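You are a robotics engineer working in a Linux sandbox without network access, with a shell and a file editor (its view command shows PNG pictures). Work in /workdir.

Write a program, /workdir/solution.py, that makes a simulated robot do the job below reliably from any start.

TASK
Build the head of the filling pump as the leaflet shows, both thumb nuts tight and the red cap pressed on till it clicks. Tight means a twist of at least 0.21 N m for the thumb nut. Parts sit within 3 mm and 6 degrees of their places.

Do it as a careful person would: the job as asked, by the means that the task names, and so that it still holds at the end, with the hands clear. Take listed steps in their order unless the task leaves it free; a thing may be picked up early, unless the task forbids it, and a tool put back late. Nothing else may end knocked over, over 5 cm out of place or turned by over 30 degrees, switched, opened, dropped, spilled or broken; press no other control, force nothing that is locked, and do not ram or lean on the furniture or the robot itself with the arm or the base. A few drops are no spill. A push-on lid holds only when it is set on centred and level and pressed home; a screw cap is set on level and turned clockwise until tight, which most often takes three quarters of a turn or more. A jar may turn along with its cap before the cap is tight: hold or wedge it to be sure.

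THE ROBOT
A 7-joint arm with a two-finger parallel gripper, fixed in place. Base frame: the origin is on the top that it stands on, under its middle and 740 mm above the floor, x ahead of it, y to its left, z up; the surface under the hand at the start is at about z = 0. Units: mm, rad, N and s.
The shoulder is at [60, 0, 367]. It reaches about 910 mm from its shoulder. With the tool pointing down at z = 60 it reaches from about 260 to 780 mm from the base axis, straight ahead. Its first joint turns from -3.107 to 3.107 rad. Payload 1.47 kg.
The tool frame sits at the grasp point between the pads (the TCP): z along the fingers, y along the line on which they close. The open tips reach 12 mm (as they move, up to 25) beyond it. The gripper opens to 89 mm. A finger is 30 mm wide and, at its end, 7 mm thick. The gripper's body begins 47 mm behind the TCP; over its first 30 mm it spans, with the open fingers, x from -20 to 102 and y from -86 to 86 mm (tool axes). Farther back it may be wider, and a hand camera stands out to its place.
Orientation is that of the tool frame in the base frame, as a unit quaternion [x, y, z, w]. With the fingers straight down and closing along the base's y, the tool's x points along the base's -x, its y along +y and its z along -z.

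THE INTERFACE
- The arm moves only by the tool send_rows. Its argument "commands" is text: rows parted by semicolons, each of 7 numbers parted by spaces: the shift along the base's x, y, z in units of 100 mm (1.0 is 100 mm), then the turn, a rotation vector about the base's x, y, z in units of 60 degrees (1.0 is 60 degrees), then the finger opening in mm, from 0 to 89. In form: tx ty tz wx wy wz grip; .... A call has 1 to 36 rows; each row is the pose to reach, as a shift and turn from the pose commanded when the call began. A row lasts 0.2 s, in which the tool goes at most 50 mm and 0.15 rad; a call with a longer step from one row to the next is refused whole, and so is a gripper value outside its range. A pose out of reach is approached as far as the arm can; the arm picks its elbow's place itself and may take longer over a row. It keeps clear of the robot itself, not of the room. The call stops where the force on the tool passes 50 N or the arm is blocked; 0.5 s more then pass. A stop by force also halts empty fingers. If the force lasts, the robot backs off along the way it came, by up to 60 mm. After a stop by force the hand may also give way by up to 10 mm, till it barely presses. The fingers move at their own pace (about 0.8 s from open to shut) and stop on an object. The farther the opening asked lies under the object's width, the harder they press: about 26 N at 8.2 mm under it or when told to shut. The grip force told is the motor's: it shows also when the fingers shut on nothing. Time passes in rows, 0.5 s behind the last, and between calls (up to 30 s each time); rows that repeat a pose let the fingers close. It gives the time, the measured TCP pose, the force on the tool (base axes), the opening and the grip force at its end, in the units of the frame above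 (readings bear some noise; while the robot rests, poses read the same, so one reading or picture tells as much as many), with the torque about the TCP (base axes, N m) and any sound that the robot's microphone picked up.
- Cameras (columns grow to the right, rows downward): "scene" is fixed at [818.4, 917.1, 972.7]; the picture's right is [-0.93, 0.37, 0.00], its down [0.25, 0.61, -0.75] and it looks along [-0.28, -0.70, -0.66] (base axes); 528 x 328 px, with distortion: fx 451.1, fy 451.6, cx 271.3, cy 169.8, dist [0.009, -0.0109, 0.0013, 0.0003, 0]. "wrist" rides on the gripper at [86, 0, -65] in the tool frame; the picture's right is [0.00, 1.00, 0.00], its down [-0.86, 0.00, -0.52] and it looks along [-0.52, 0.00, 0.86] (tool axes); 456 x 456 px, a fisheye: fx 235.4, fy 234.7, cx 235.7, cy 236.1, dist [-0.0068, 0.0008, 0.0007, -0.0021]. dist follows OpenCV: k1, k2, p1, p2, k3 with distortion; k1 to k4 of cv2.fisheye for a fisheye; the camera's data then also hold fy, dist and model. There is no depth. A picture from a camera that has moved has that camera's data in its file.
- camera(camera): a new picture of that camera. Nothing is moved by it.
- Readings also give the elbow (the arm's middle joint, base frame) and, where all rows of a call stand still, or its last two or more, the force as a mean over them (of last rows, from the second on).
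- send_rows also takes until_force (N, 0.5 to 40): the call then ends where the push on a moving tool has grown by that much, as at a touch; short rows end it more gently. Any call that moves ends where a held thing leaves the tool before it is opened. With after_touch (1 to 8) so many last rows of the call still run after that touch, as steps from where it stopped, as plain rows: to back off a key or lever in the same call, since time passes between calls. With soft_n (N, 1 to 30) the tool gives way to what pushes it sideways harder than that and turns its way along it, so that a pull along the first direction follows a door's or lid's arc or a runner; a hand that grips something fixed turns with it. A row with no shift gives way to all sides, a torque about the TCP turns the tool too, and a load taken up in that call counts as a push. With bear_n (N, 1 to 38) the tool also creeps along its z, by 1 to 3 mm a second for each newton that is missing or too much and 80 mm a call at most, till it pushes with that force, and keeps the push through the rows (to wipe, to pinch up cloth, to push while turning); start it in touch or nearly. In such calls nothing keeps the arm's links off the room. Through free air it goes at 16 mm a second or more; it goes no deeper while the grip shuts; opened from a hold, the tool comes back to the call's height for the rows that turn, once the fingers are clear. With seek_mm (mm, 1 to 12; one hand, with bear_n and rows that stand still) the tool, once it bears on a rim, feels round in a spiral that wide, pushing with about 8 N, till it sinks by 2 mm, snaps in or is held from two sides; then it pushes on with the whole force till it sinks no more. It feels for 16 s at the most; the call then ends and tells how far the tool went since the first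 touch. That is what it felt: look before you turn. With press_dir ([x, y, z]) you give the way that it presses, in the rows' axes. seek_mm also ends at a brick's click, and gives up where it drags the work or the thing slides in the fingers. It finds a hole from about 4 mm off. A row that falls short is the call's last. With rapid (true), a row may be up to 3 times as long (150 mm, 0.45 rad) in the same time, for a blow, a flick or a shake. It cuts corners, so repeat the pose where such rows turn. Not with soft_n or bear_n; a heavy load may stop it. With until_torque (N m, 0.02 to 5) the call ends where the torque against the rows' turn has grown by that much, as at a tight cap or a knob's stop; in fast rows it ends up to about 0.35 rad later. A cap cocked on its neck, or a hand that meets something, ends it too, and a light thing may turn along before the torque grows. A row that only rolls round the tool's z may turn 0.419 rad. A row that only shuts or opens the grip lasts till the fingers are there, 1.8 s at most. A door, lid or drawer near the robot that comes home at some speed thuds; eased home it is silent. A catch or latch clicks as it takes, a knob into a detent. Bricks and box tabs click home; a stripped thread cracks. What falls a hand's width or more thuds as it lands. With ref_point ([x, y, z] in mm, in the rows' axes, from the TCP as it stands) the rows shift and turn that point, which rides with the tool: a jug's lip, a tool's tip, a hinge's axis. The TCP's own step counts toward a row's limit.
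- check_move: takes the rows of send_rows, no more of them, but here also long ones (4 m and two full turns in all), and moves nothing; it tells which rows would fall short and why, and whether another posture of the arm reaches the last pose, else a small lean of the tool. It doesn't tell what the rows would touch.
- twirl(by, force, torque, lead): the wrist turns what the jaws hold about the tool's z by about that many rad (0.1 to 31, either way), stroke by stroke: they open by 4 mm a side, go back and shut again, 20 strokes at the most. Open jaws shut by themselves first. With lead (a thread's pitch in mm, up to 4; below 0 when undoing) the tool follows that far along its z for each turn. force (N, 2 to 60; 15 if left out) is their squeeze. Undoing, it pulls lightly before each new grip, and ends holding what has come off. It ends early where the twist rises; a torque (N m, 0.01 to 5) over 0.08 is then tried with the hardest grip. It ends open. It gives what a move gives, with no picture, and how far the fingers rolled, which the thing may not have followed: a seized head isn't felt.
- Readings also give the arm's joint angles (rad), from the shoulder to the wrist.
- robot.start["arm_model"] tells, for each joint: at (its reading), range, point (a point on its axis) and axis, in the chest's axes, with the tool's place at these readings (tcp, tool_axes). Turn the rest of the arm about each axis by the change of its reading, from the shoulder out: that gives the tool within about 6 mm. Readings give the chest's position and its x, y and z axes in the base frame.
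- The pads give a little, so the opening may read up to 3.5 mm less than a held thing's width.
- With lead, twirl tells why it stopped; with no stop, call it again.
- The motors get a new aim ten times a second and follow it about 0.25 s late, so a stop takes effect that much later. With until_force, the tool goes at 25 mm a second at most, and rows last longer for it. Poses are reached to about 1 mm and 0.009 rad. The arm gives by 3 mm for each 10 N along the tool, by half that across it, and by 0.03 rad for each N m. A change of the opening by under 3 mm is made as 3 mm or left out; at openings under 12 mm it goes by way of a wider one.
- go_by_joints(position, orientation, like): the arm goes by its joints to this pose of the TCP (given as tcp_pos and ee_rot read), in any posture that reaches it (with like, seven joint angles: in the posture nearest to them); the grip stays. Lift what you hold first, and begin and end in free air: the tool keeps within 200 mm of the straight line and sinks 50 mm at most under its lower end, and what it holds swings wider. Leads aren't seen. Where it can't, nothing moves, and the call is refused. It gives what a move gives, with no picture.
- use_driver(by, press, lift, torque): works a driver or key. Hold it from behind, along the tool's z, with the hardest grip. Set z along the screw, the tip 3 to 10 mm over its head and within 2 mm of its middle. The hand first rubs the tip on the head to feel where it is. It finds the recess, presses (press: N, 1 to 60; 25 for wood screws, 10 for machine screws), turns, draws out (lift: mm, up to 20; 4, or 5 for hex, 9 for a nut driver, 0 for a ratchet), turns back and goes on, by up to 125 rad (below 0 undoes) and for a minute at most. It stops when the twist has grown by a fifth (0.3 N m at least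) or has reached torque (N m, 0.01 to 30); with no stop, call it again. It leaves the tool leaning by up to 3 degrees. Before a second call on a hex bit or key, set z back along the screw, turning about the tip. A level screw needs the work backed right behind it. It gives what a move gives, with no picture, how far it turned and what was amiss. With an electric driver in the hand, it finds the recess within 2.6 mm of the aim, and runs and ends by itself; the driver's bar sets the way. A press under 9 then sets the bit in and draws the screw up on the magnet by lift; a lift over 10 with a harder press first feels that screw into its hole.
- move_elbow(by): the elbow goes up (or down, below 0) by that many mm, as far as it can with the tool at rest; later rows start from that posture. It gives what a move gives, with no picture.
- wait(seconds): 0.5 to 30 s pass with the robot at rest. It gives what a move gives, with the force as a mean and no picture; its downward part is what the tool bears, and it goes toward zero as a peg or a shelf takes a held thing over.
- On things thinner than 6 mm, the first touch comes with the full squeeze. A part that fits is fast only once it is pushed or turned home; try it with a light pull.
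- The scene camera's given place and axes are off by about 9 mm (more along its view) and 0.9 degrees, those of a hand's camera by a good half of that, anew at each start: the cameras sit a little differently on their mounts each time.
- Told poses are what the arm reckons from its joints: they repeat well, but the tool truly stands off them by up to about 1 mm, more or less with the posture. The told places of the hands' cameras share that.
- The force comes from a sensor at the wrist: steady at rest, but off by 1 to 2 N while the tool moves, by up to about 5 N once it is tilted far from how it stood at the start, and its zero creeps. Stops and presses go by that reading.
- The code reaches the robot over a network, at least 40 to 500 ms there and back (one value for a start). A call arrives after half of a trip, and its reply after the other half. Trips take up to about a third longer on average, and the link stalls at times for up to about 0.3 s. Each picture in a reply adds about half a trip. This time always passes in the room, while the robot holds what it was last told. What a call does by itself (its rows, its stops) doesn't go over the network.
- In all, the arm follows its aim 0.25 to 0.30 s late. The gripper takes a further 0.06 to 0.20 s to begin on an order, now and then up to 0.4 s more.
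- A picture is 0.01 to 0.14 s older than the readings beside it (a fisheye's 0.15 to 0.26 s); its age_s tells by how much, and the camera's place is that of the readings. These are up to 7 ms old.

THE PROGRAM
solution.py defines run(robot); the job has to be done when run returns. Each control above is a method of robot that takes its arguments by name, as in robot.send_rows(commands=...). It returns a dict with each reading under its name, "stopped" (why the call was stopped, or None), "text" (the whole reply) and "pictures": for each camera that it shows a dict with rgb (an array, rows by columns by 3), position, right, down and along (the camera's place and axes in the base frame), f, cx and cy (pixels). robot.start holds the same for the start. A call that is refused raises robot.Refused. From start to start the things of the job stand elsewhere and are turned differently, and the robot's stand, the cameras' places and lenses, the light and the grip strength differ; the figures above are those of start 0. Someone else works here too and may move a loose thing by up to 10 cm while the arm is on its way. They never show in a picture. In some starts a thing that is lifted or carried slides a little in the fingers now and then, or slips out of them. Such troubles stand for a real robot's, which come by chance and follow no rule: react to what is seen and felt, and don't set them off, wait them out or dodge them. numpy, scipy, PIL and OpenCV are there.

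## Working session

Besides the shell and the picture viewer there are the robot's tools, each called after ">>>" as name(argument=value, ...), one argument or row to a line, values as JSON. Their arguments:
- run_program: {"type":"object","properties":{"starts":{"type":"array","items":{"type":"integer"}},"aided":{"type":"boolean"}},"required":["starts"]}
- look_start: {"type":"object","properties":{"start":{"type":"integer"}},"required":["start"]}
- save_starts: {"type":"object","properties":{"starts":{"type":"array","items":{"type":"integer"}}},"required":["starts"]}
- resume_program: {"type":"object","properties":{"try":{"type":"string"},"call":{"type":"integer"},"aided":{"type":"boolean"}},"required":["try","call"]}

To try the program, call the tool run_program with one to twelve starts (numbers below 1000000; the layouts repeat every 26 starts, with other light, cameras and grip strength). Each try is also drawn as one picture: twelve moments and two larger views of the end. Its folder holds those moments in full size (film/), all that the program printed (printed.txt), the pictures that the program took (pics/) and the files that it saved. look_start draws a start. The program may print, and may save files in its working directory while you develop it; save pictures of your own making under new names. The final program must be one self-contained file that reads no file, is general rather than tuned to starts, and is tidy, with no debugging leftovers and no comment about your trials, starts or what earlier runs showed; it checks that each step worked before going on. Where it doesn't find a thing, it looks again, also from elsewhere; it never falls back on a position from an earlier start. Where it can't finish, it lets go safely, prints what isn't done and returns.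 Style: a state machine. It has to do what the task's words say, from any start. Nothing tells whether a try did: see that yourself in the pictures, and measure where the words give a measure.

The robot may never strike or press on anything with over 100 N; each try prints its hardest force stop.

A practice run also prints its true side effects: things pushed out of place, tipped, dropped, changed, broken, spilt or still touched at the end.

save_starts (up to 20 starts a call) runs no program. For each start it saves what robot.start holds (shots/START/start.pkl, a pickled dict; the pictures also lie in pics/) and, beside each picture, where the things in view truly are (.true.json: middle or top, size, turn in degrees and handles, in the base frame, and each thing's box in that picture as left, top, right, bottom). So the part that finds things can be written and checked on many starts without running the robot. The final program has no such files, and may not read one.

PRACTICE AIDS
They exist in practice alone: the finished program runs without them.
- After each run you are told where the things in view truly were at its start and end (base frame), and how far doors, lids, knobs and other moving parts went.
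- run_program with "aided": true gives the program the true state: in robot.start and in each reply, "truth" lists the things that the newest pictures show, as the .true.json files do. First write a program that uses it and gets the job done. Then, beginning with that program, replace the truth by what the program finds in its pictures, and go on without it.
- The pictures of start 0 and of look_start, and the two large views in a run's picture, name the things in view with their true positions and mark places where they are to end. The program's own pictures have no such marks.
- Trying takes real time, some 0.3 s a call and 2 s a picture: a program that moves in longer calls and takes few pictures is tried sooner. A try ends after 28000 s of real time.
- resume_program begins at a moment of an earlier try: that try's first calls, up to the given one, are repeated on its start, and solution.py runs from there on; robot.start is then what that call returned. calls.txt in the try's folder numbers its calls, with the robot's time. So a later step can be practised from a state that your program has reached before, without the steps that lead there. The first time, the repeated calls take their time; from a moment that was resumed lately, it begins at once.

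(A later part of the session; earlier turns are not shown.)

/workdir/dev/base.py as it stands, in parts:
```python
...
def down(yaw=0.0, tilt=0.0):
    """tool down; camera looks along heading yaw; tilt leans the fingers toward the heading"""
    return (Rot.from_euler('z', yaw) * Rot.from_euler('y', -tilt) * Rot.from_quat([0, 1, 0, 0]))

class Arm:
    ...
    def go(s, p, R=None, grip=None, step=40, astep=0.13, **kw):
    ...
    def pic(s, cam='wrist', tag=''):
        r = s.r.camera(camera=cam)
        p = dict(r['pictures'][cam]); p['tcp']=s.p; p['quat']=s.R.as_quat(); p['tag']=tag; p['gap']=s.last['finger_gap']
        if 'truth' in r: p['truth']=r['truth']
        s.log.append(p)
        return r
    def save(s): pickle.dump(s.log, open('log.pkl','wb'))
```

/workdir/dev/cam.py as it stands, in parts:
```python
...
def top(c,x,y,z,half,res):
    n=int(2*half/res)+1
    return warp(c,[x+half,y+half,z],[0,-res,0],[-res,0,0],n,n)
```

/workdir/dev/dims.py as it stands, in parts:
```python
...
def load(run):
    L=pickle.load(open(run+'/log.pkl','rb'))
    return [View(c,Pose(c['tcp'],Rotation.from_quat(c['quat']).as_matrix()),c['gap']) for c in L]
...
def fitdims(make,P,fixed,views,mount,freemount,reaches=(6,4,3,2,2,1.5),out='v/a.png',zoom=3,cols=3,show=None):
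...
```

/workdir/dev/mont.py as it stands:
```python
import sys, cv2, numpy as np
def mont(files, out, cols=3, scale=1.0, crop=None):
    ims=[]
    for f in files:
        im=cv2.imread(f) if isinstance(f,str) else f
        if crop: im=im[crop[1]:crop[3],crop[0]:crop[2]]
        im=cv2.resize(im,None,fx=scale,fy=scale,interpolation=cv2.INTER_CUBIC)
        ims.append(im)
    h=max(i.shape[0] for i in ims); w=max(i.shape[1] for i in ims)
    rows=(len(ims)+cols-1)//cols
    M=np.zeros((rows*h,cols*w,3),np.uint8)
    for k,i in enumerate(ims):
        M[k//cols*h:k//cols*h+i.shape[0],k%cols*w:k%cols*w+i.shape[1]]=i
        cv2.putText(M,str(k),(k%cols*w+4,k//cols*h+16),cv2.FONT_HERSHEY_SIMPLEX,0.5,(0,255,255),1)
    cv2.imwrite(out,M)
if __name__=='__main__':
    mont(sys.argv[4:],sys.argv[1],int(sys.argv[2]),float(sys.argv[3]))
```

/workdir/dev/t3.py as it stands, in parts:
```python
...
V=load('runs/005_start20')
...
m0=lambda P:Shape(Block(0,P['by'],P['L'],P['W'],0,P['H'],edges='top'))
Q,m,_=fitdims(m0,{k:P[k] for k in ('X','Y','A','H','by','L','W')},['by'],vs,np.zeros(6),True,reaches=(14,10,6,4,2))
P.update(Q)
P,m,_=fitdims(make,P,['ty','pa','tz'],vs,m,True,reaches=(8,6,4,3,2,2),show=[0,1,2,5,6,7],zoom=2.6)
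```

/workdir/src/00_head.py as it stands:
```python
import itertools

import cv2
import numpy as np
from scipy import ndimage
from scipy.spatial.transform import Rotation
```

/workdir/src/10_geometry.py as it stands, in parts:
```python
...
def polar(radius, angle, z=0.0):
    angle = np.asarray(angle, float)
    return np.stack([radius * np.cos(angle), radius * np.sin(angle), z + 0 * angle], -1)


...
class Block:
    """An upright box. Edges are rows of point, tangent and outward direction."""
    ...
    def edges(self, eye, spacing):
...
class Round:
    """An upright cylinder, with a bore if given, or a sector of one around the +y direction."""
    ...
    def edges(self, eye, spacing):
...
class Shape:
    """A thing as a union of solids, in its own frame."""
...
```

View /workdir/v/a.png

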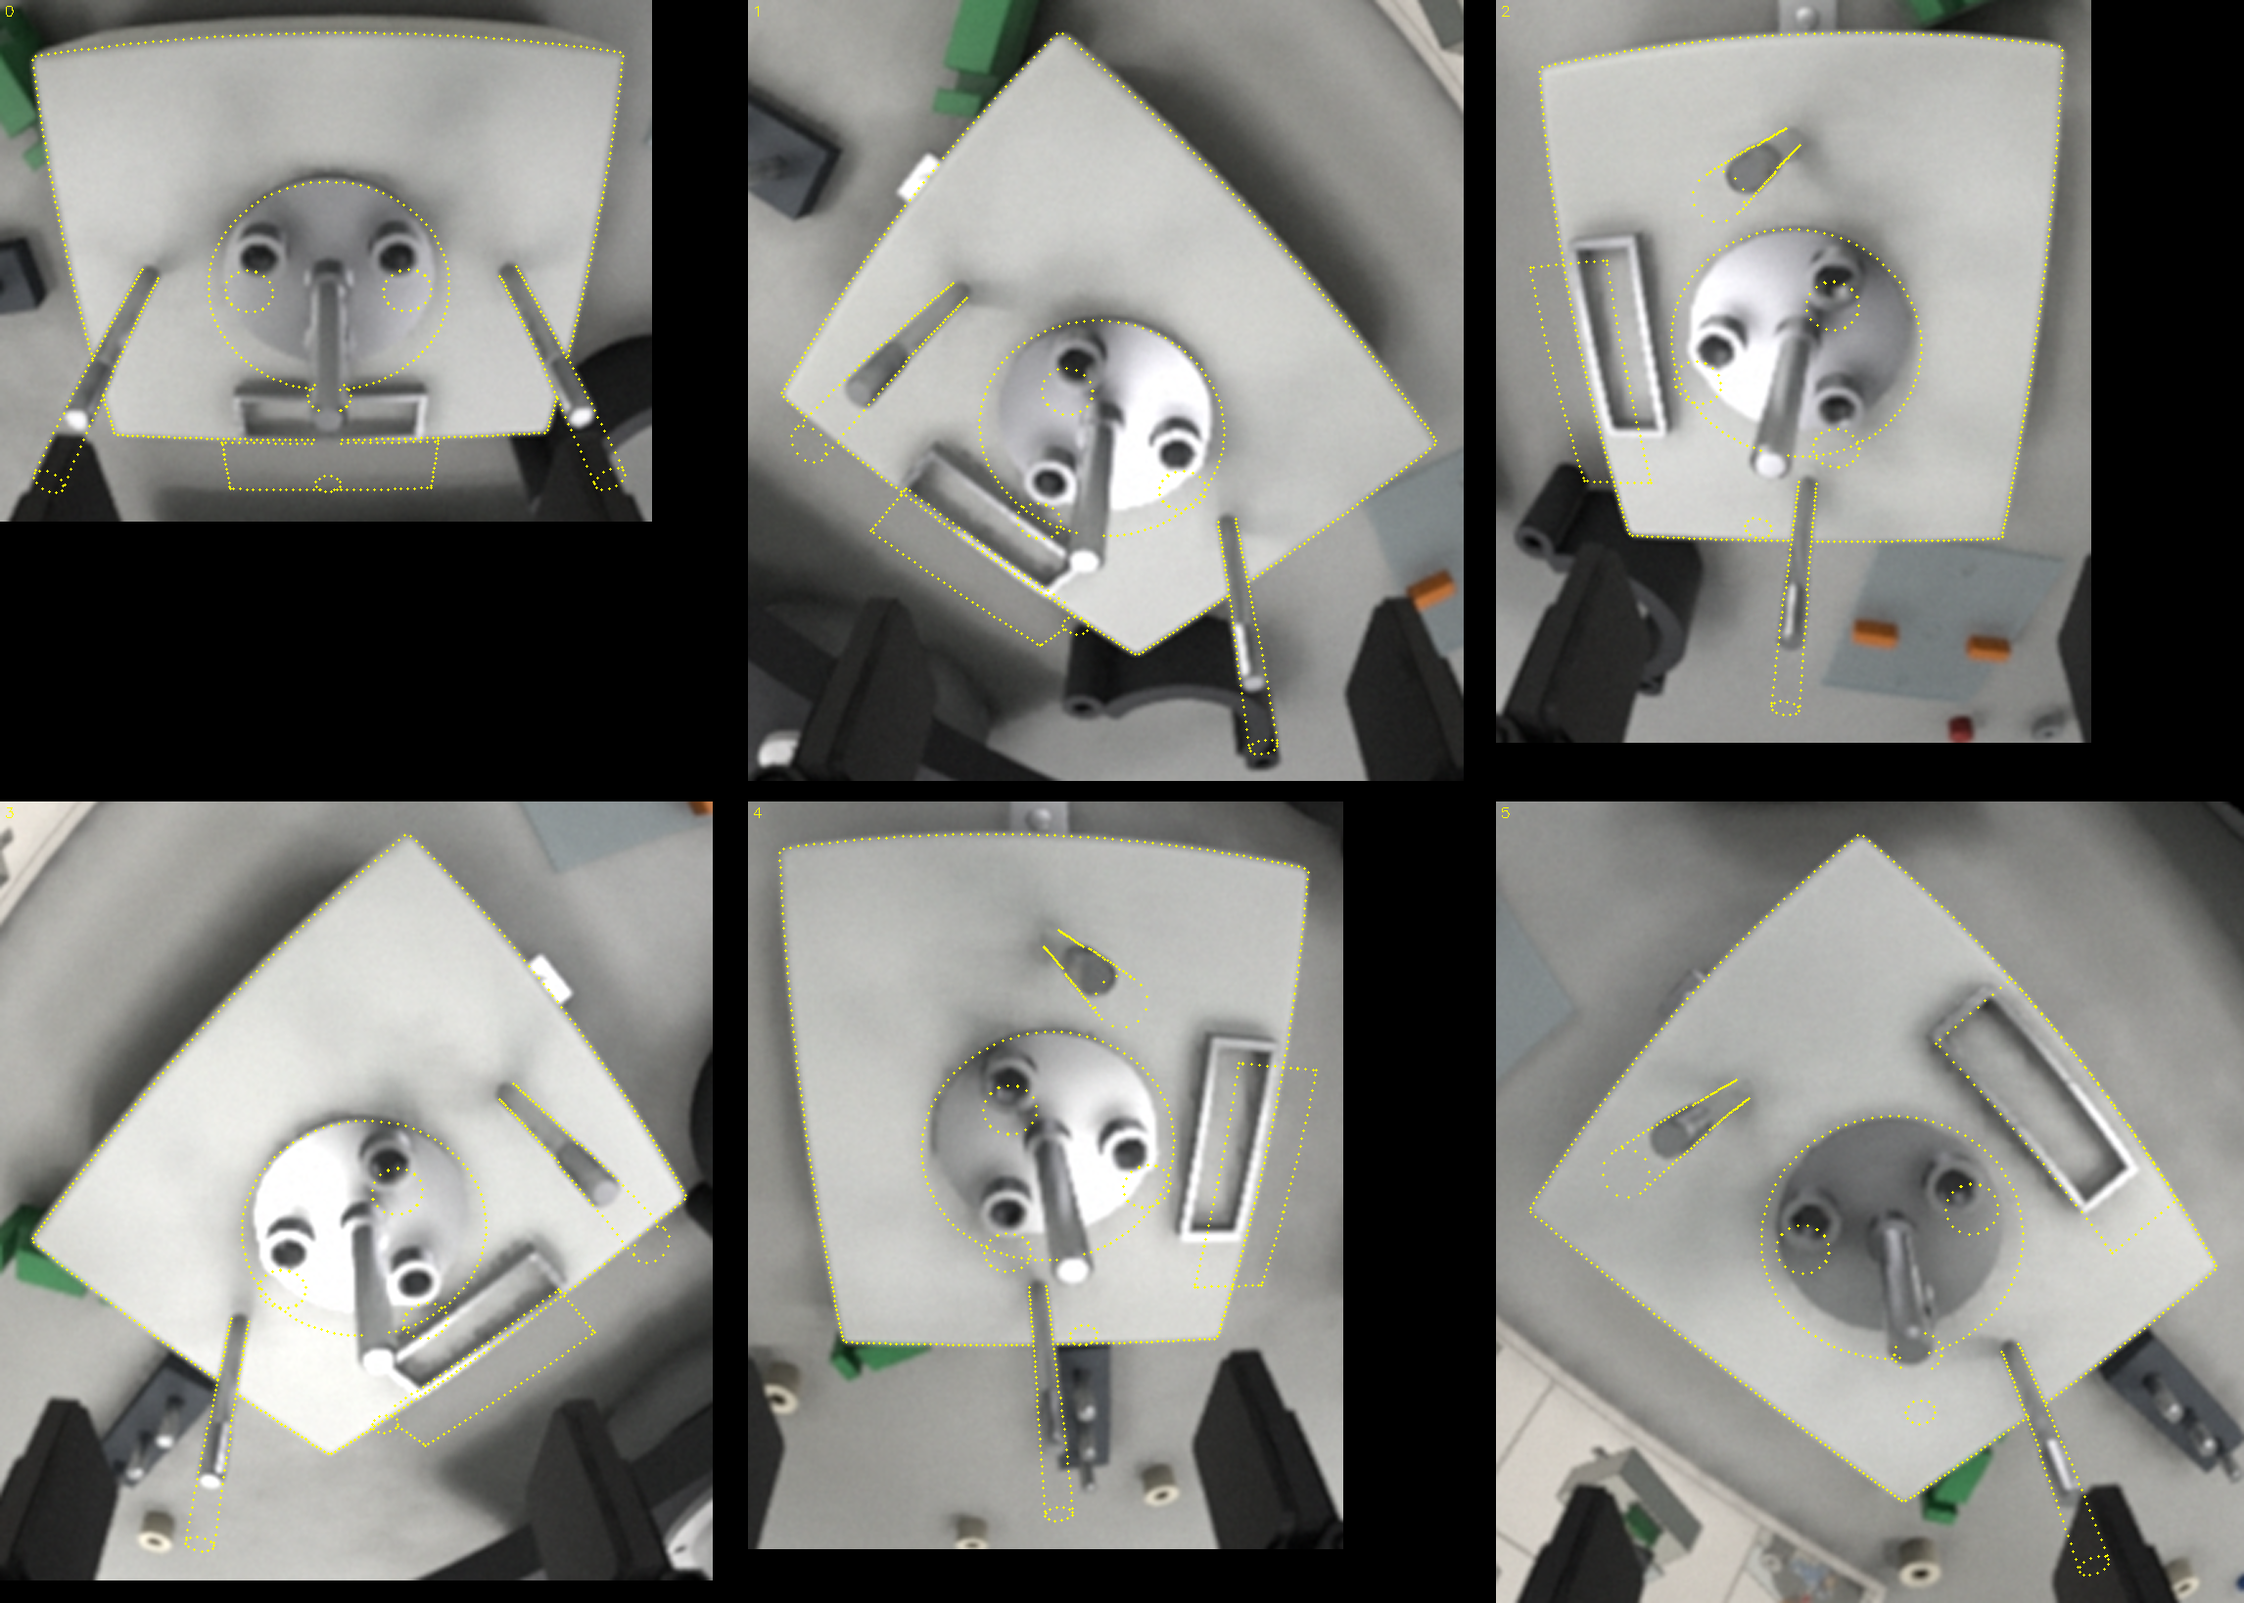

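```bash
cd /workdir; python3 - <<'E'
s=open('dev/t3.py').read()
s=s.replace("['by'],vs","['by','H'],vs").replace("P,m,_=fitdims(make,P,['ty','pa','tz'],vs,m,True,reaches=(8,6,4,3,2,2),show=[0,1,2,5,6,7],zoom=2.6)",
"""P.update(pr=27,kz=85,sz=148,sz2=150,tz2=150,sr=5.5,sr2=4.3,fz=78)
P,m,_=fitdims(make,P,['ty','pa','tz','H','sz','ft'],vs,m,True,reaches=(5,4,3,2,2),show=[0,1,2,5,6,7],zoom=1.9)
P2,m2,_=fitdims(lambda P:Shape(Round(0,0,P['r'],0,22,bore=P['b'],edges='top bore')),dict(X=245,Y=360,Z=0,A=0,r=13,b=5.5),['A'],[V[i] for i in (14,15,16,11,12)],m,False,out=None)
P2,m2,_=fitdims(lambda P:Shape(Round(0,0,P['r'],0,22,bore=P['b'],edges='top bore')),dict(X=507,Y=247,Z=0,A=0,r=13,b=5.5),['A'],[V[i] for i in (1,3,5,9,13,19)],m,False,out=None)
""")
open('dev/t3.py','w').write(s)
E
time python3 dev/t3.py
```

```text
{'X': 355.2, 'Y': 50.2, 'A': -1.5614, 'H': 70.0, 'by': 0.0, 'L': 196.87, 'W': 166.74} mount [ 0.623  -2.989  -2.3933 -0.0043  0.0077 -0.0074] med 0.284
{'X': 355.22, 'Y': 50.17, 'A': -1.5655, 'H': 70.0, 'by': -0.13, 'L': 197.43, 'W': 167.19, 'dr': 36.8, 'dz': 76.45, 'sr': 4.75, 'sz': 148.0, 'sr2': 3.49, 'sz2': 149.04, 'pr': 26.05, 'pa': 0.0, 'kr': 5.37, 'kz': 86.76, 'kb': 5.37, 'tx': 65.69, 'ty': 0.0, 'tr': 3.5, 'tz': 130.0, 'tr2': 3.82, 'tz2': 150.87, 'fx': 36.77, 'fy': -63.72, 'ft': 3.0, 'fw': 10.98, 'fz': 78.87} mount [ 5.1920e-01 -3.5567e+00 -3.0893e+00 -6.7000e-03  7.4000e-03 -3.4000e-03] med 0.274
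{'X': 244.38, 'Y': 361.3, 'Z': -0.38, 'A': 0.0, 'r': 13.16, 'b': 4.57} mount [ 5.1920e-01 -3.5567e+00 -3.0893e+00 -6.7000e-03  7.4000e-03 -3.4000e-03] med 0.231
{'X': 506.47, 'Y': 247.08, 'Z': 1.2, 'A': 0.0, 'r': 13.29, 'b': 4.64} mount [ 5.1920e-01 -3.5567e+00 -3.0893e+00 -6.7000e-03  7.4000e-03 -3.4000e-03] med 0.271
real	0m36.200s
user	0m40.831s
sys	0m0.334s
```

View /workdir/v/a.png

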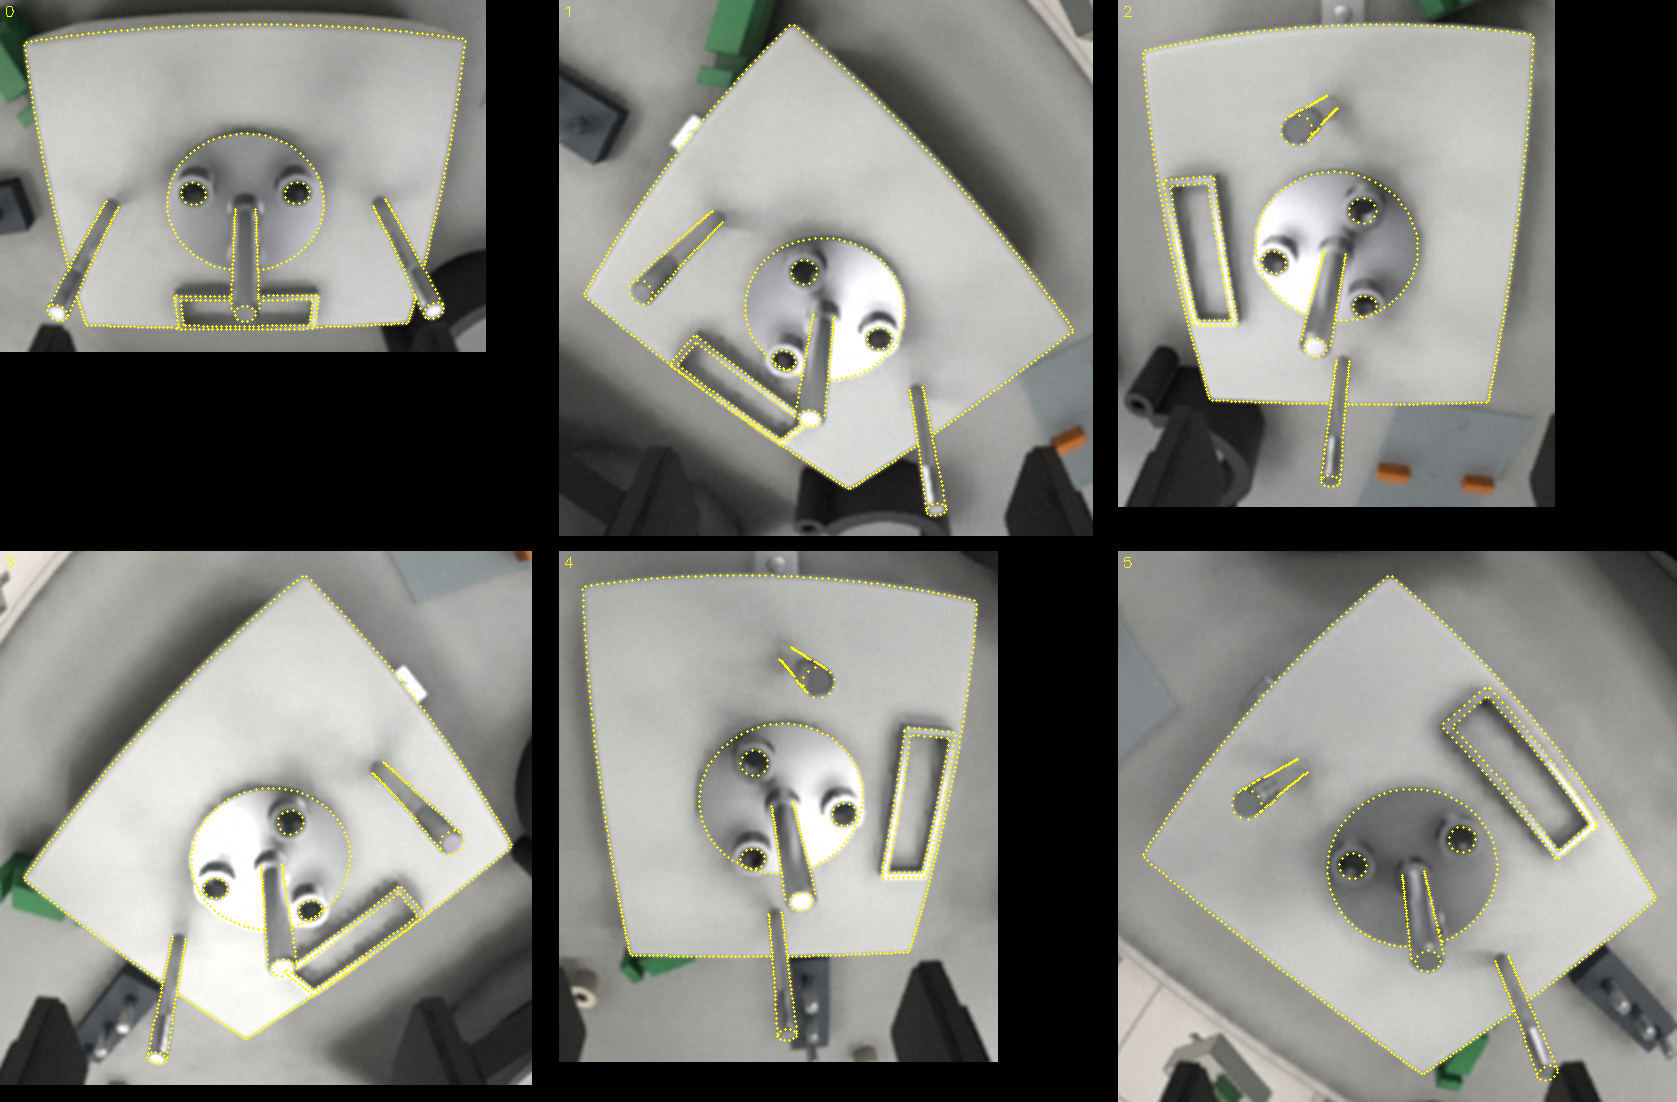

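```bash
cd /workdir; cat > dev/t4.py <<'E'
exec(open('dev/dims.py').read())
V=load('runs/005_start20'); m=np.array([0.52,-3.56,-3.09,-0.0067,0.0074,-0.0034]); r=np.radians
out=[]
def f(make,P,fixed,idx,zoom,reaches=(5,4,3,2,1.5),show=(0,1)):
    P,_,ims=fitdims(make,P,fixed,[V[i] for i in idx],m,False,reaches=reaches,out=None,zoom=zoom,show=show); out.extend(ims)
def block(P): return Shape(Block(0,0,P['L'],P['W'],0,16,edges='top side foot'),*[Round(x*P['s'],0,P['r'],16,P['t']-1,edges='side') for x in (-1,0,1)],*[Round(x*P['s'],0,P['r2'],P['t']-1,P['t'],edges='top') for x in (-1,0,1)])
f(block,dict(X=316,Y=264,A=r(-83),L=120,W=36,s=40,r=5,r2=4.5,t=48),[],(14,15,16),2)
def star(P):
    s=[Round(0,0,P['hr'],0,P['hz'],bore=P['hb'],edges='top bore side')]
    for a in (-np.pi/2,np.pi/6,5*np.pi/6):
        c=polar(P['pr'],a); s.append(Round(c[0],c[1],P['rr'],0,P['rz'],bore=P['rb'],edges='top bore foot'))
        c=polar(14,a); s.append(Block(c[0],c[1],10,P['aw'],0,P['az'],a,edges='top foot'))
    return Shape(*s,spacing=1.5)
f(star,dict(X=321,Y=532,A=r(-62),hr=11,hz=18,hb=5.5,pr=26,rr=9.5,rz=6,rb=5.5,aw=10,az=6),[],(17,18),3,reaches=(10,7,5,3,2,1.5))
def guide(P):
    return Shape(Block(0,0,70,P['W'],0,P['z'],edges='side foot top'),Block(0,0,P['m'],P['W'],P['z'],42,edges='top'),*[Block(s*(35-P['e']/2),0,P['e'],P['W'],P['z'],42,edges='top') for s in (-1,1)])
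f(guide,dict(X=424,Y=180,A=r(-152),W=18,z=30,m=36,e=8),[],(19,3,5),3)
def track(P):
    return Shape(Round(0,0,P['ro'],0,P['z'],bore=P['ri'],span=P['sp'],edges='top bore side foot mouth'),*[Round(s*P['ex'],0,P['er'],0,P['z2'],bore=P['eb'],edges='top bore side') for s in (-1,1)])
c=np.array([242,-129])-22.5*np.array([np.cos(r(14)),np.sin(r(14))])
f(track,dict(X=c[0],Y=c[1],A=r(-76),ro=57,ri=44,z=58,z2=58,sp=1.55,ex=66,er=12,eb=4.5),['sp'],(20,21,10,12),2,reaches=(8,6,4,3,2,1.5))
def cover(P):
    return Shape(Block(0,0,P['L'],P['W'],0,P['t'],edges='top'),*[Block(0,s*P['ly'],P['lw'],P['ll'],P['t'],P['lz'],edges='top side foot') for s in (-1,1)])
f(cover,dict(X=425,Y=-198,A=r(75),L=168,W=120,t=4,ly=42,lw=12,ll=32,lz=20),[],(22,23),1.5)
def nut(P): return Shape(Round(0,0,P['r'],6,P['z'],bore=P['b'],edges='top bore side'),spacing=1.5)
f(nut,dict(X=385,Y=-420,A=0,r=14.5,z=16,b=4),['A'],(24,25,26,28,29),5)
def cap(P): return Shape(Round(0,0,P['r'],0,P['z'],edges='side foot'),Round(0,0,P['r'],P['z']-.1,P['z'],edges='top'),Round(0,0,P['r2'],P['z'],20,edges='top'),spacing=1.5)
f(cap,dict(X=462,Y=-338,A=0,r=11,z=17,r2=8),['A'],(26,27,28,29),5)
mont(out,'v/a.png',4,1)
E
time python3 dev/t4.py
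```

```text
{'X': 316.28, 'Y': 264.99, 'A': -1.4381, 'L': 120.18, 'W': 35.45, 's': 40.19, 'r': 4.91, 'r2': 3.94, 't': 48.1} mount [ 5.20e-01 -3.56e+00 -3.09e+00 -6.70e-03  7.40e-03 -3.40e-03] med 0.223
{'X': 324.94, 'Y': 533.75, 'A': -1.0724, 'hr': 7.74, 'hz': 20.78, 'hb': 8.46, 'pr': 26.59, 'rr': 7.8, 'rz': 3.18, 'rb': 7.78, 'aw': 12.25, 'az': 6.6} mount [ 5.20e-01 -3.56e+00 -3.09e+00 -6.70e-03  7.40e-03 -3.40e-03] med 0.5
{'X': 423.75, 'Y': 180.19, 'A': -2.6353, 'W': 17.53, 'z': 42.09, 'm': 36.5, 'e': 9.26} mount [ 5.20e-01 -3.56e+00 -3.09e+00 -6.70e-03  7.40e-03 -3.40e-03] med 0.202
{'X': 220.32, 'Y': -134.29, 'A': -1.3161, 'ro': 56.58, 'ri': 42.73, 'z': 58.35, 'z2': 59.31, 'sp': 1.55, 'ex': 65.18, 'er': 11.56, 'eb': 4.54} mount [ 5.20e-01 -3.56e+00 -3.09e+00 -6.70e-03  7.40e-03 -3.40e-03] med 0.34
{'X': 424.5, 'Y': -198.19, 'A': 1.3107, 'L': 167.11, 'W': 118.54, 't': 6.78, 'ly': 41.03, 'lw': 10.81, 'll': 28.33, 'lz': 19.86} mount [ 5.20e-01 -3.56e+00 -3.09e+00 -6.70e-03  7.40e-03 -3.40e-03] med 0.103
{'X': 383.69, 'Y': -419.93, 'A': 0.0, 'r': 14.87, 'z': 16.32, 'b': 3.59} mount [ 5.20e-01 -3.56e+00 -3.09e+00 -6.70e-03  7.40e-03 -3.40e-03] med 0.276
{'X': 459.98, 'Y': -337.56, 'A': 0.0, 'r': 10.81, 'z': 15.74, 'r2': 8.48} mount [ 5.20e-01 -3.56e+00 -3.09e+00 -6.70e-03  7.40e-03 -3.40e-03] med 0.273
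real	0m12.013s
user	0m13.850s
sys	0m0.231s
```

View /workdir/v/a.png

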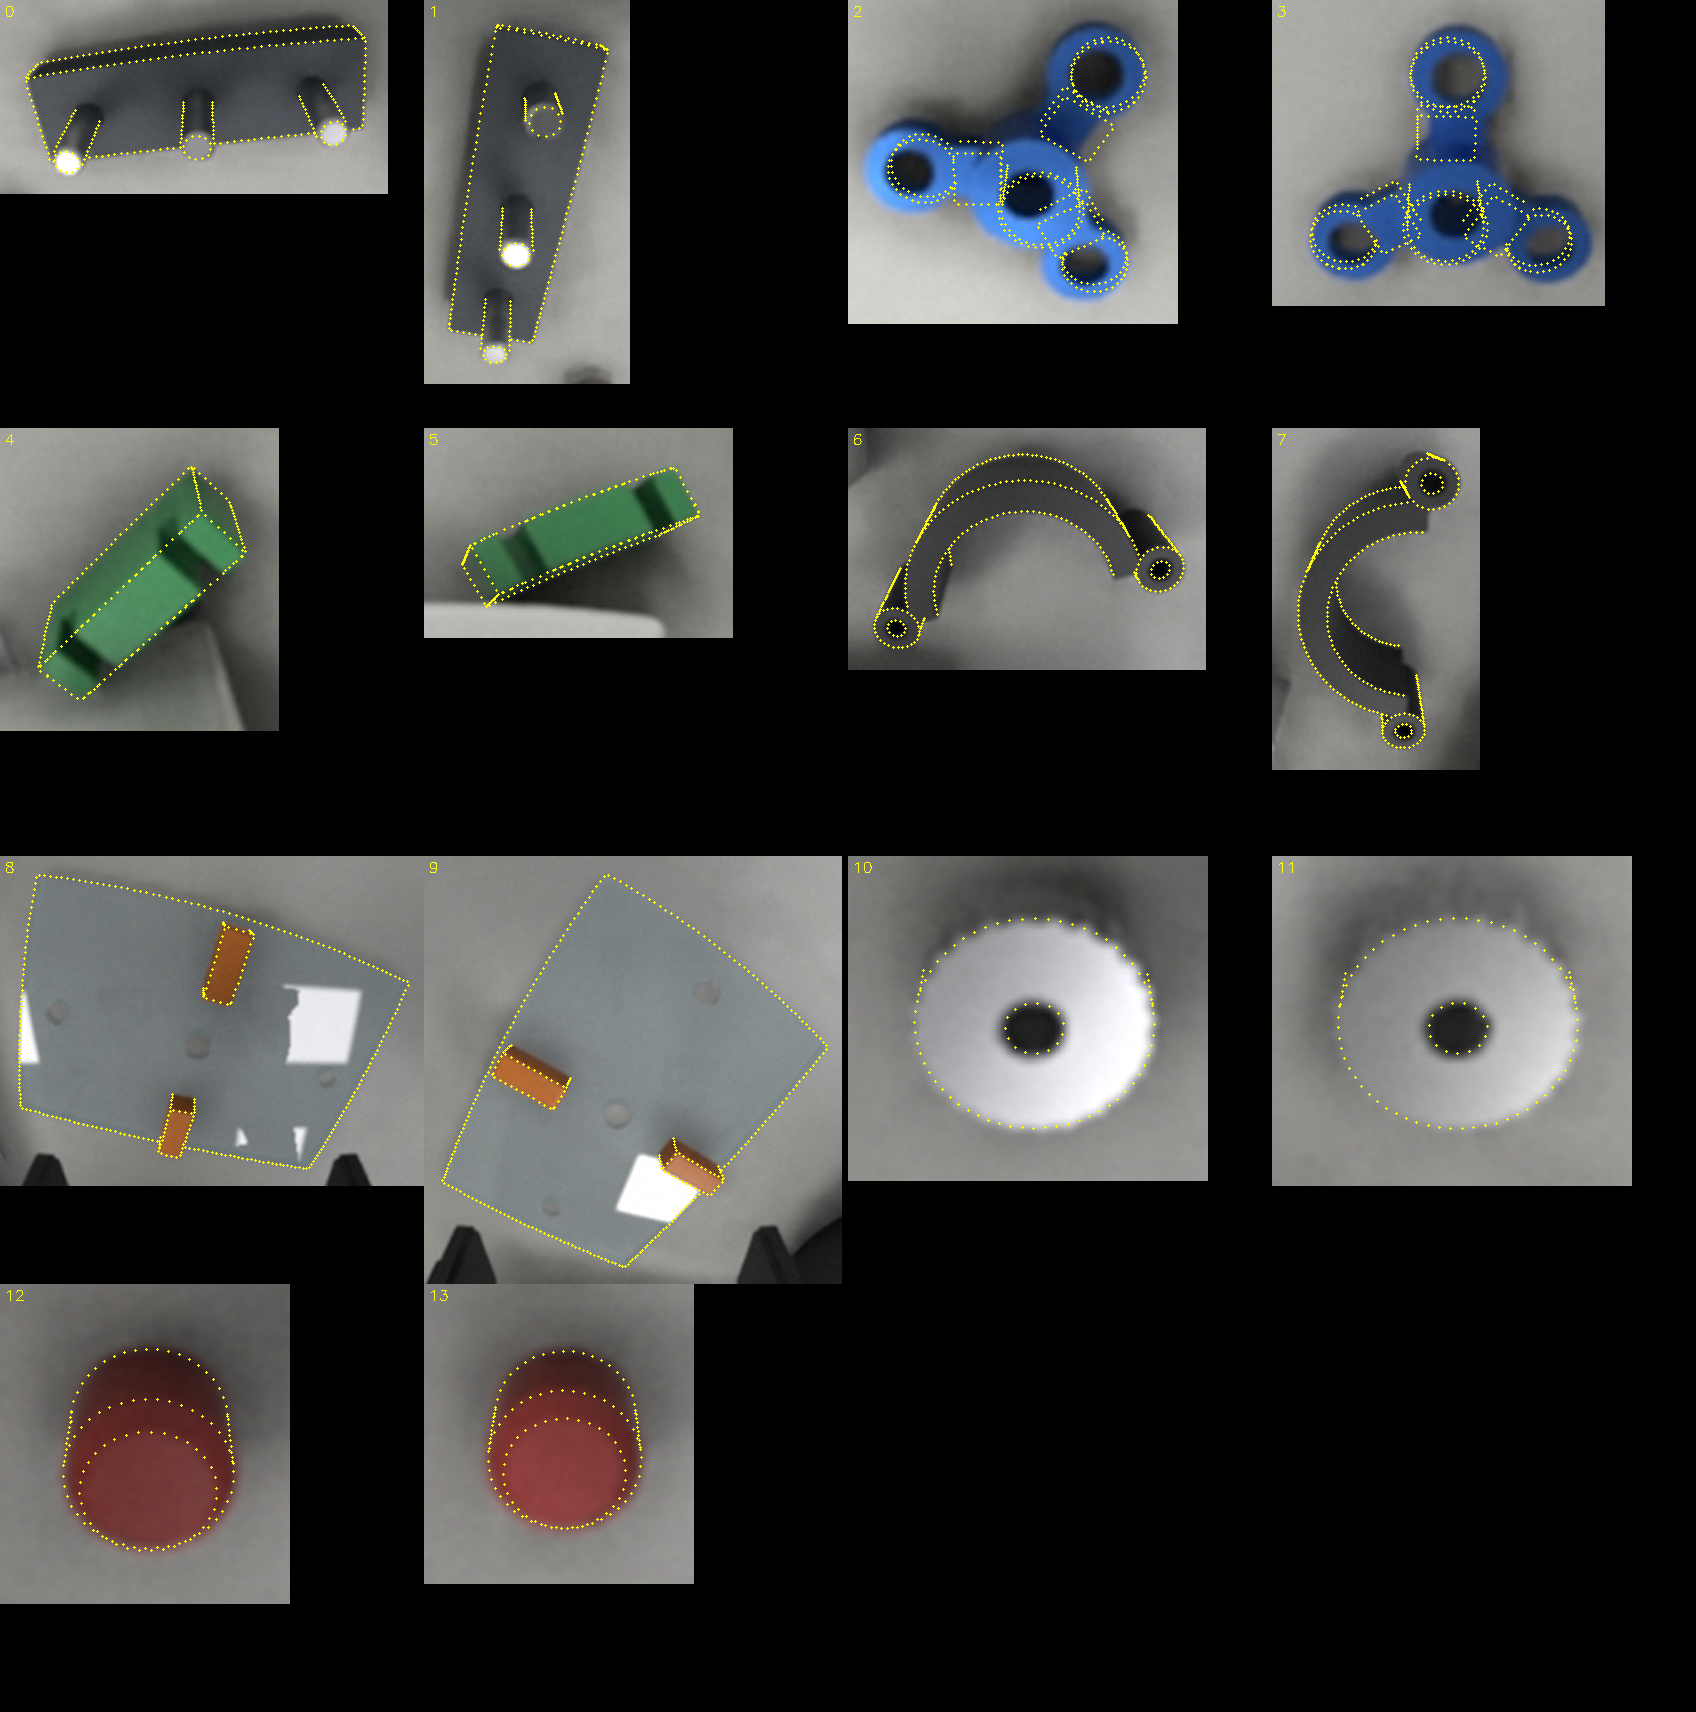

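```bash
cd /workdir
cat > dev/kin.py <<'E'
import numpy as np,pickle
from scipy.spatial.transform import Rotation as Rot
m=pickle.load(open('shots/0/start.pkl','rb'))['arm_model']
def fk(q):
    R=np.eye(3);p=np.zeros(3);pts=[];axs=[]
    for i in range(7):
        a=np.array(m['axis'][i]);a/=np.linalg.norm(a);c=np.array(m['point'][i])
        pts.append(R@c+p);axs.append(R@a)
        r=Rot.from_rotvec(a*(q[i]-m['at'][i])).as_matrix()
        p=R@(c-r@c)+p;R=R@r
    return R@m['tcp']+p+[0,0,367],R@np.array(m['tool_axes']).T,np.array(pts)+[0,0,367],np.array(axs)
if __name__=='__main__':
    np.set_printoptions(suppress=True,precision=2)
    for x in fk(np.zeros(7)): print(x)
    print(fk([-0.958, -0.857, 0.939, 2.52, 0.684, 1.297, -0.45])[:2])
    for s in (1,5,9,12):
        d=pickle.load(open(f'shots/{s}/start.pkl','rb')); print(d['tcp_pos'],fk(d['joint angles'])[0],d['arm_model']['range'],d['chest position'])
E
python3 dev/kin.py
cat > dev/t5.py <<'E'
exec(open('dev/dims.py').read())
V=load('runs/005_start20'); m=np.array([0.52,-3.56,-3.09,-0.0067,0.0074,-0.0034]); r=np.radians
out=[]
def f(make,P,fixed,idx,zoom,reaches=(5,4,3,2,1.5),show=(0,1)):
    P,_,ims=fitdims(make,P,fixed,[V[i] for i in idx],m,False,reaches=reaches,out=None,zoom=zoom,show=show); out.extend(ims)
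def star(P):
    s=[Round(0,0,P['hr'],0,P['hz'],bore=P['hb'],edges='top bore side')]
    for a in (-np.pi/2,np.pi/6,5*np.pi/6):
        c=polar(P['pr'],a); s.append(Round(c[0],c[1],P['rr'],0,P['rz'],bore=P['rb'],edges='top bore foot'))
        c=polar(14,a); s.append(Block(c[0],c[1],10,P['aw'],0,P['az'],a,edges='top foot'))
    return Shape(*s,spacing=1.5)
f(star,dict(X=326.7,Y=535,A=r(-62),hr=12,hz=18,hb=5.5,pr=26,rr=9.5,rz=6,rb=5.5,aw=10,az=6),[],(17,18),3,reaches=(3,3,2,1.5))
def guide(P):
    return Shape(Block(0,0,70,18,0,P['z'],edges='side foot'),Block(0,0,P['m'],18,0,42,edges='top'),*[Block(s*(35-P['e']/2),0,P['e'],18,0,42,edges='top') for s in (-1,1)])
f(guide,dict(X=424,Y=180,A=r(-152),z=30,m=36,e=9),['z'],(19,3,5),3,reaches=(3,2,1.5))
mont(out,'v/a.png',4,1)
import cam
L=pickle.load(open('runs/005_start20/log.pkl','rb'))
d=pickle.load(open('shots/20/start.pkl','rb'))['pictures']
ims=[cam.top(c,0,0,100,260,1.0)[...,::-1].copy() for c in (d['scene'],d['wrist'],L[12],L[21])]
for s in (14,15,9,2):
    d=pickle.load(open(f'shots/{s}/start.pkl','rb'))['pictures']; ims.append(cam.top(d['scene'],0,0,100,260,1.0)[...,::-1].copy())
for im in ims:
    for k in range(-250,251,50):
        cv2.line(im,(260+k,0),(260+k,520),(0,200,255) if k==0 else (120,80,0),1); cv2.line(im,(0,260+k),(520,260+k),(0,200,255) if k==0 else (120,80,0),1)
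mont(ims,'v/b.png',4,0.8)
E
python3 dev/t5.py
```

```text
[ -41.04   -0.07 1249.32]
[[-1.  0. -0.]
 [-0. -1.  0.]
 [-0.  0.  1.]]
[[  60.      0.    367.  ]
 [  60.      0.    367.  ]
 [  60.01    0.01  660.08]
 [ 112.49    0.05  660.06]
 [  35.02   -0.02 1002.54]
 [  35.02   -0.02 1002.54]
 [ -41.03   -0.   1099.52]]
[[ 0.  0.  1.]
 [ 0.  1.  0.]
 [-0. -0.  1.]
 [ 0.  1. -0.]
 [-0.  0.  1.]
 [-0.  1. -0.]
 [-0.  0.  1.]]
(array([379.82,  50.1 , 299.81]), array([[ 1.,  0., -0.],
       [ 0., -1., -0.],
       [-0.,  0., -1.]]))
[349.0, 160.9, 384.7] [349.42 160.64 384.91] [[-3.05433, 3.05433], [-2.02458, 2.05949], [-3.05433, 3.05433], [-0.05236, 3.15905], [-3.05433, 3.05433], [-1.65806, 3.10669], [-3.05433, 3.05433]] [0.2, 0.2, 367.1]
[432.9, -163.7, 346.2] [ 432.71 -164.2   346.38] [[-3.05433, 3.05433], [-2.02458, 2.05949], [-3.05433, 3.05433], [-0.05236, 3.15905], [-3.05433, 3.05433], [-1.65806, 3.10669], [-3.05433, 3.05433]] [0.1, -0.1, 367.1]
[461.6, -31.9, 337.9] [461.45 -31.85 337.73] [[-3.05433, 3.05433], [-2.02458, 2.05949], [-3.05433, 3.05433], [-0.05236, 3.15905], [-3.05433, 3.05433], [-1.65806, 3.10669], [-3.05433, 3.05433]] [-0.0, 0.1, 367.2]
[118.7, 423.2, 348.4] [118.84 423.42 348.68] [[-3.05433, 3.05433], [-2.02458, 2.05949], [-3.05433, 3.05433], [-0.05236, 3.15905], [-3.05433, 3.05433], [-1.65806, 3.10669], [-3.05433, 3.05433]] [-0.1, -0.0, 367.0]
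{'X': 327.31, 'Y': 536.09, 'A': -1.0683, 'hr': 11.88, 'hz': 18.72, 'hb': 4.92, 'pr': 25.83, 'rr': 9.61, 'rz': 8.63, 'rb': 5.21, 'aw': 11.77, 'az': 7.66} mount [ 5.20e-01 -3.56e+00 -3.09e+00 -6.70e-03  7.40e-03 -3.40e-03] med 0.294
{'X': 423.73, 'Y': 180.18, 'A': -2.629, 'z': 30.0, 'm': 36.43, 'e': 9.15} mount [ 5.20e-01 -3.56e+00 -3.09e+00 -6.70e-03  7.40e-03 -3.40e-03] med 0.226
```

View /workdir/v/b.png

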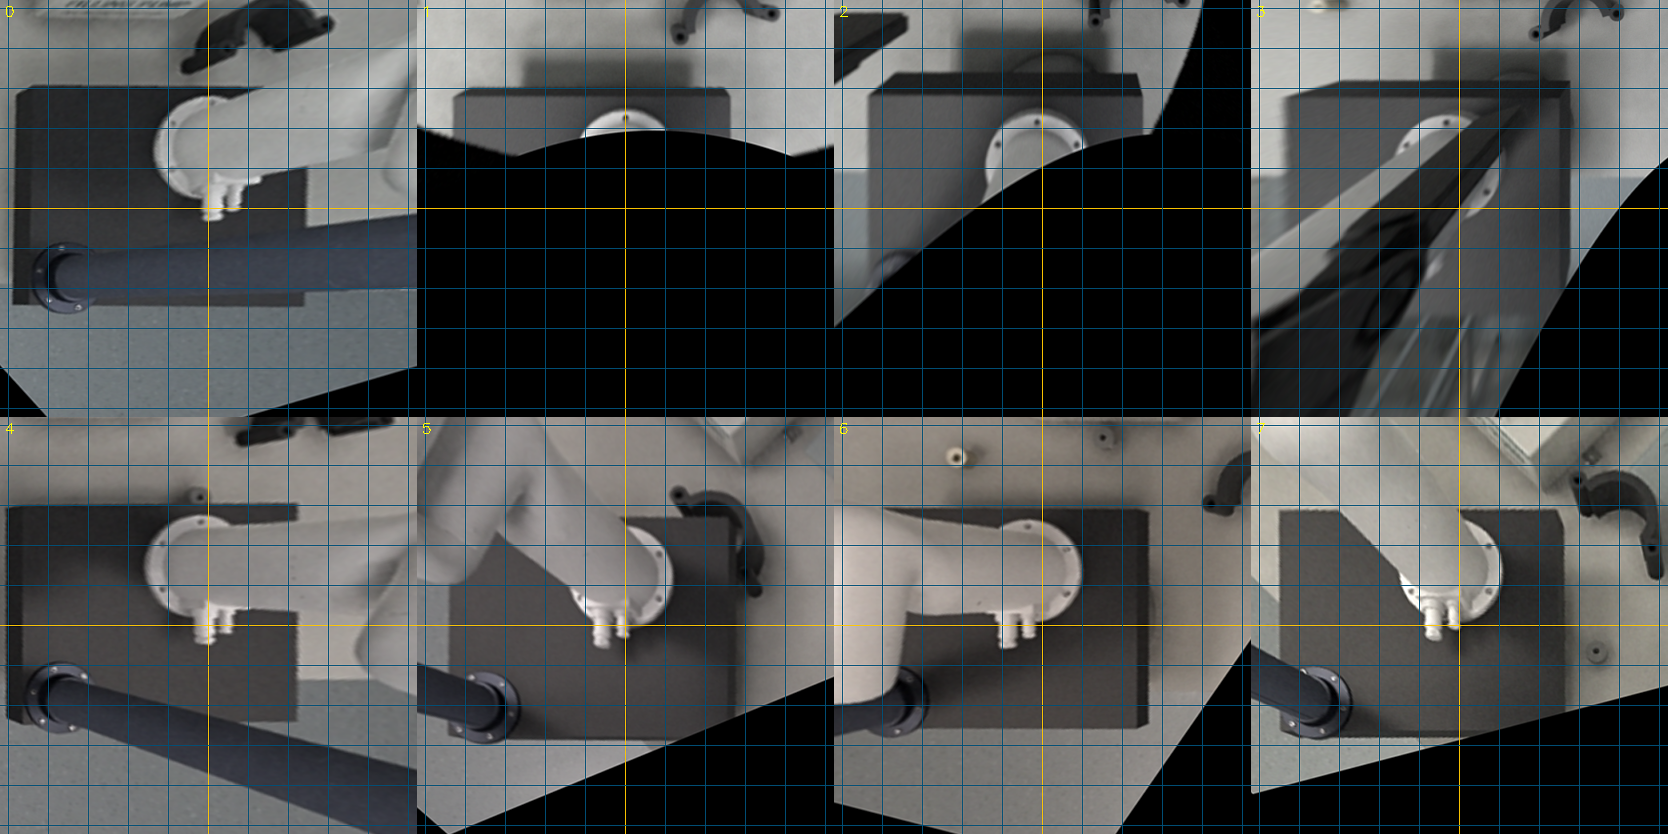

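```bash
cd /workdir
cat > dev/e3.py <<'E'
PTS=np.array([[60,0,367],[60,0,367],[60,0,660],[112.5,0,660],[35,0,1002.5],[35,0,1002.5],[-41,0,1099.5]]);AX=np.array([[0,0,1],[0,1,0]]*3+[[0,0,1]],float)
def fk(q):
    R=np.eye(3);p=np.zeros(3);pts=[];axs=[]
    for c,a,t in zip(PTS,AX,q):
        pts.append(R@c+p);axs.append(R@a);r=Rot.from_rotvec(a*t).as_matrix();p=R@(c-r@c)+p;R=R@r
    return R@[-41,0,1249.5]+p,R@np.diag([-1,-1,1]),np.array(pts),np.array(axs)
def ik(P,Rt):
    b=np.arctan2(P[1],P[0]-60); x=Rt.apply([1,0,0]); q=np.array([b,0,0,2.0,0,1.14,(b-np.arctan2(x[1],x[0])+np.pi)%(2*np.pi)-np.pi])
    for _ in range(60):
        p,R,pts,ax=fk(q); e=np.r_[(P-p)/300,(Rt*Rot.from_matrix(R).inv()).as_rotvec()]
        J=np.c_[np.cross(ax,p-pts)/300,ax].T; J[:,2]=0
        q+=np.clip(J.T@np.linalg.solve(J@J.T+1e-3*np.eye(6),e),-.3,.3)
    return q
def brief(r): print(r['time_s'],r['tcp_pos'],r['ee_rot'],r['joint angles'],r['elbow'],r['stopped'])
def run(robot):
    a = Arm(robot)
    def gj(P,R):
        q=ik(np.array(P,float),R); print('want',P,q.round(3))
        try: a.last=robot.go_by_joints(position=list(map(float,P)),orientation=R.as_quat().tolist(),like=q.tolist()); brief(a.last)
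        except robot.Refused as e: print('REFUSED',e)
    gj([380,-150,380],down(np.pi)); gj([380,-150,380],down(np.pi))
    a.last=robot.move_elbow(by=100); print(a.last['text'])
    gj([380,-150,380],down(np.pi))
    for P in ([330,200,300],[330,400,300],[330,400,150],[330,400,300],[330,-300,300],[330,-450,150],[330,-450,300],[330,-50,300]):
        brief(a.go(P,down(np.pi)))
    brief(a.go([330,-50,300],down(np.pi/2)))
    brief(a.go([330,-50,300],down(np.pi/8)))
    gj([330,-50,300],down(np.pi))
    gj([330,300,300],down(np.pi*1.5))
    for t in ('-1.5 -3 0 0 0 0 89','-1.5 -3 -2.7 0 0 0 89','4 4 -2.7 0 0 0 89'):
        r=robot.check_move(commands=t); print(r)
    c=robot.start['pictures']['scene']; P=c['position']+c['along']*480+[0,0,-70]; h=np.arctan2(c['along'][1],c['along'][0]); print(P,h)
    for yaw,g in ((h,89),(h,26),(h+np.pi/2,26)):
        R=Rot.from_rotvec(c['right']*0.5)*down(yaw)
        gj(P,R); a.go(P,R,grip=g); brief(a.go(P,R)); a.pic('scene')
    a.pic()
    a.save()
E
cat dev/base.py dev/e3.py > solution.py
```

```text
(no output)
```

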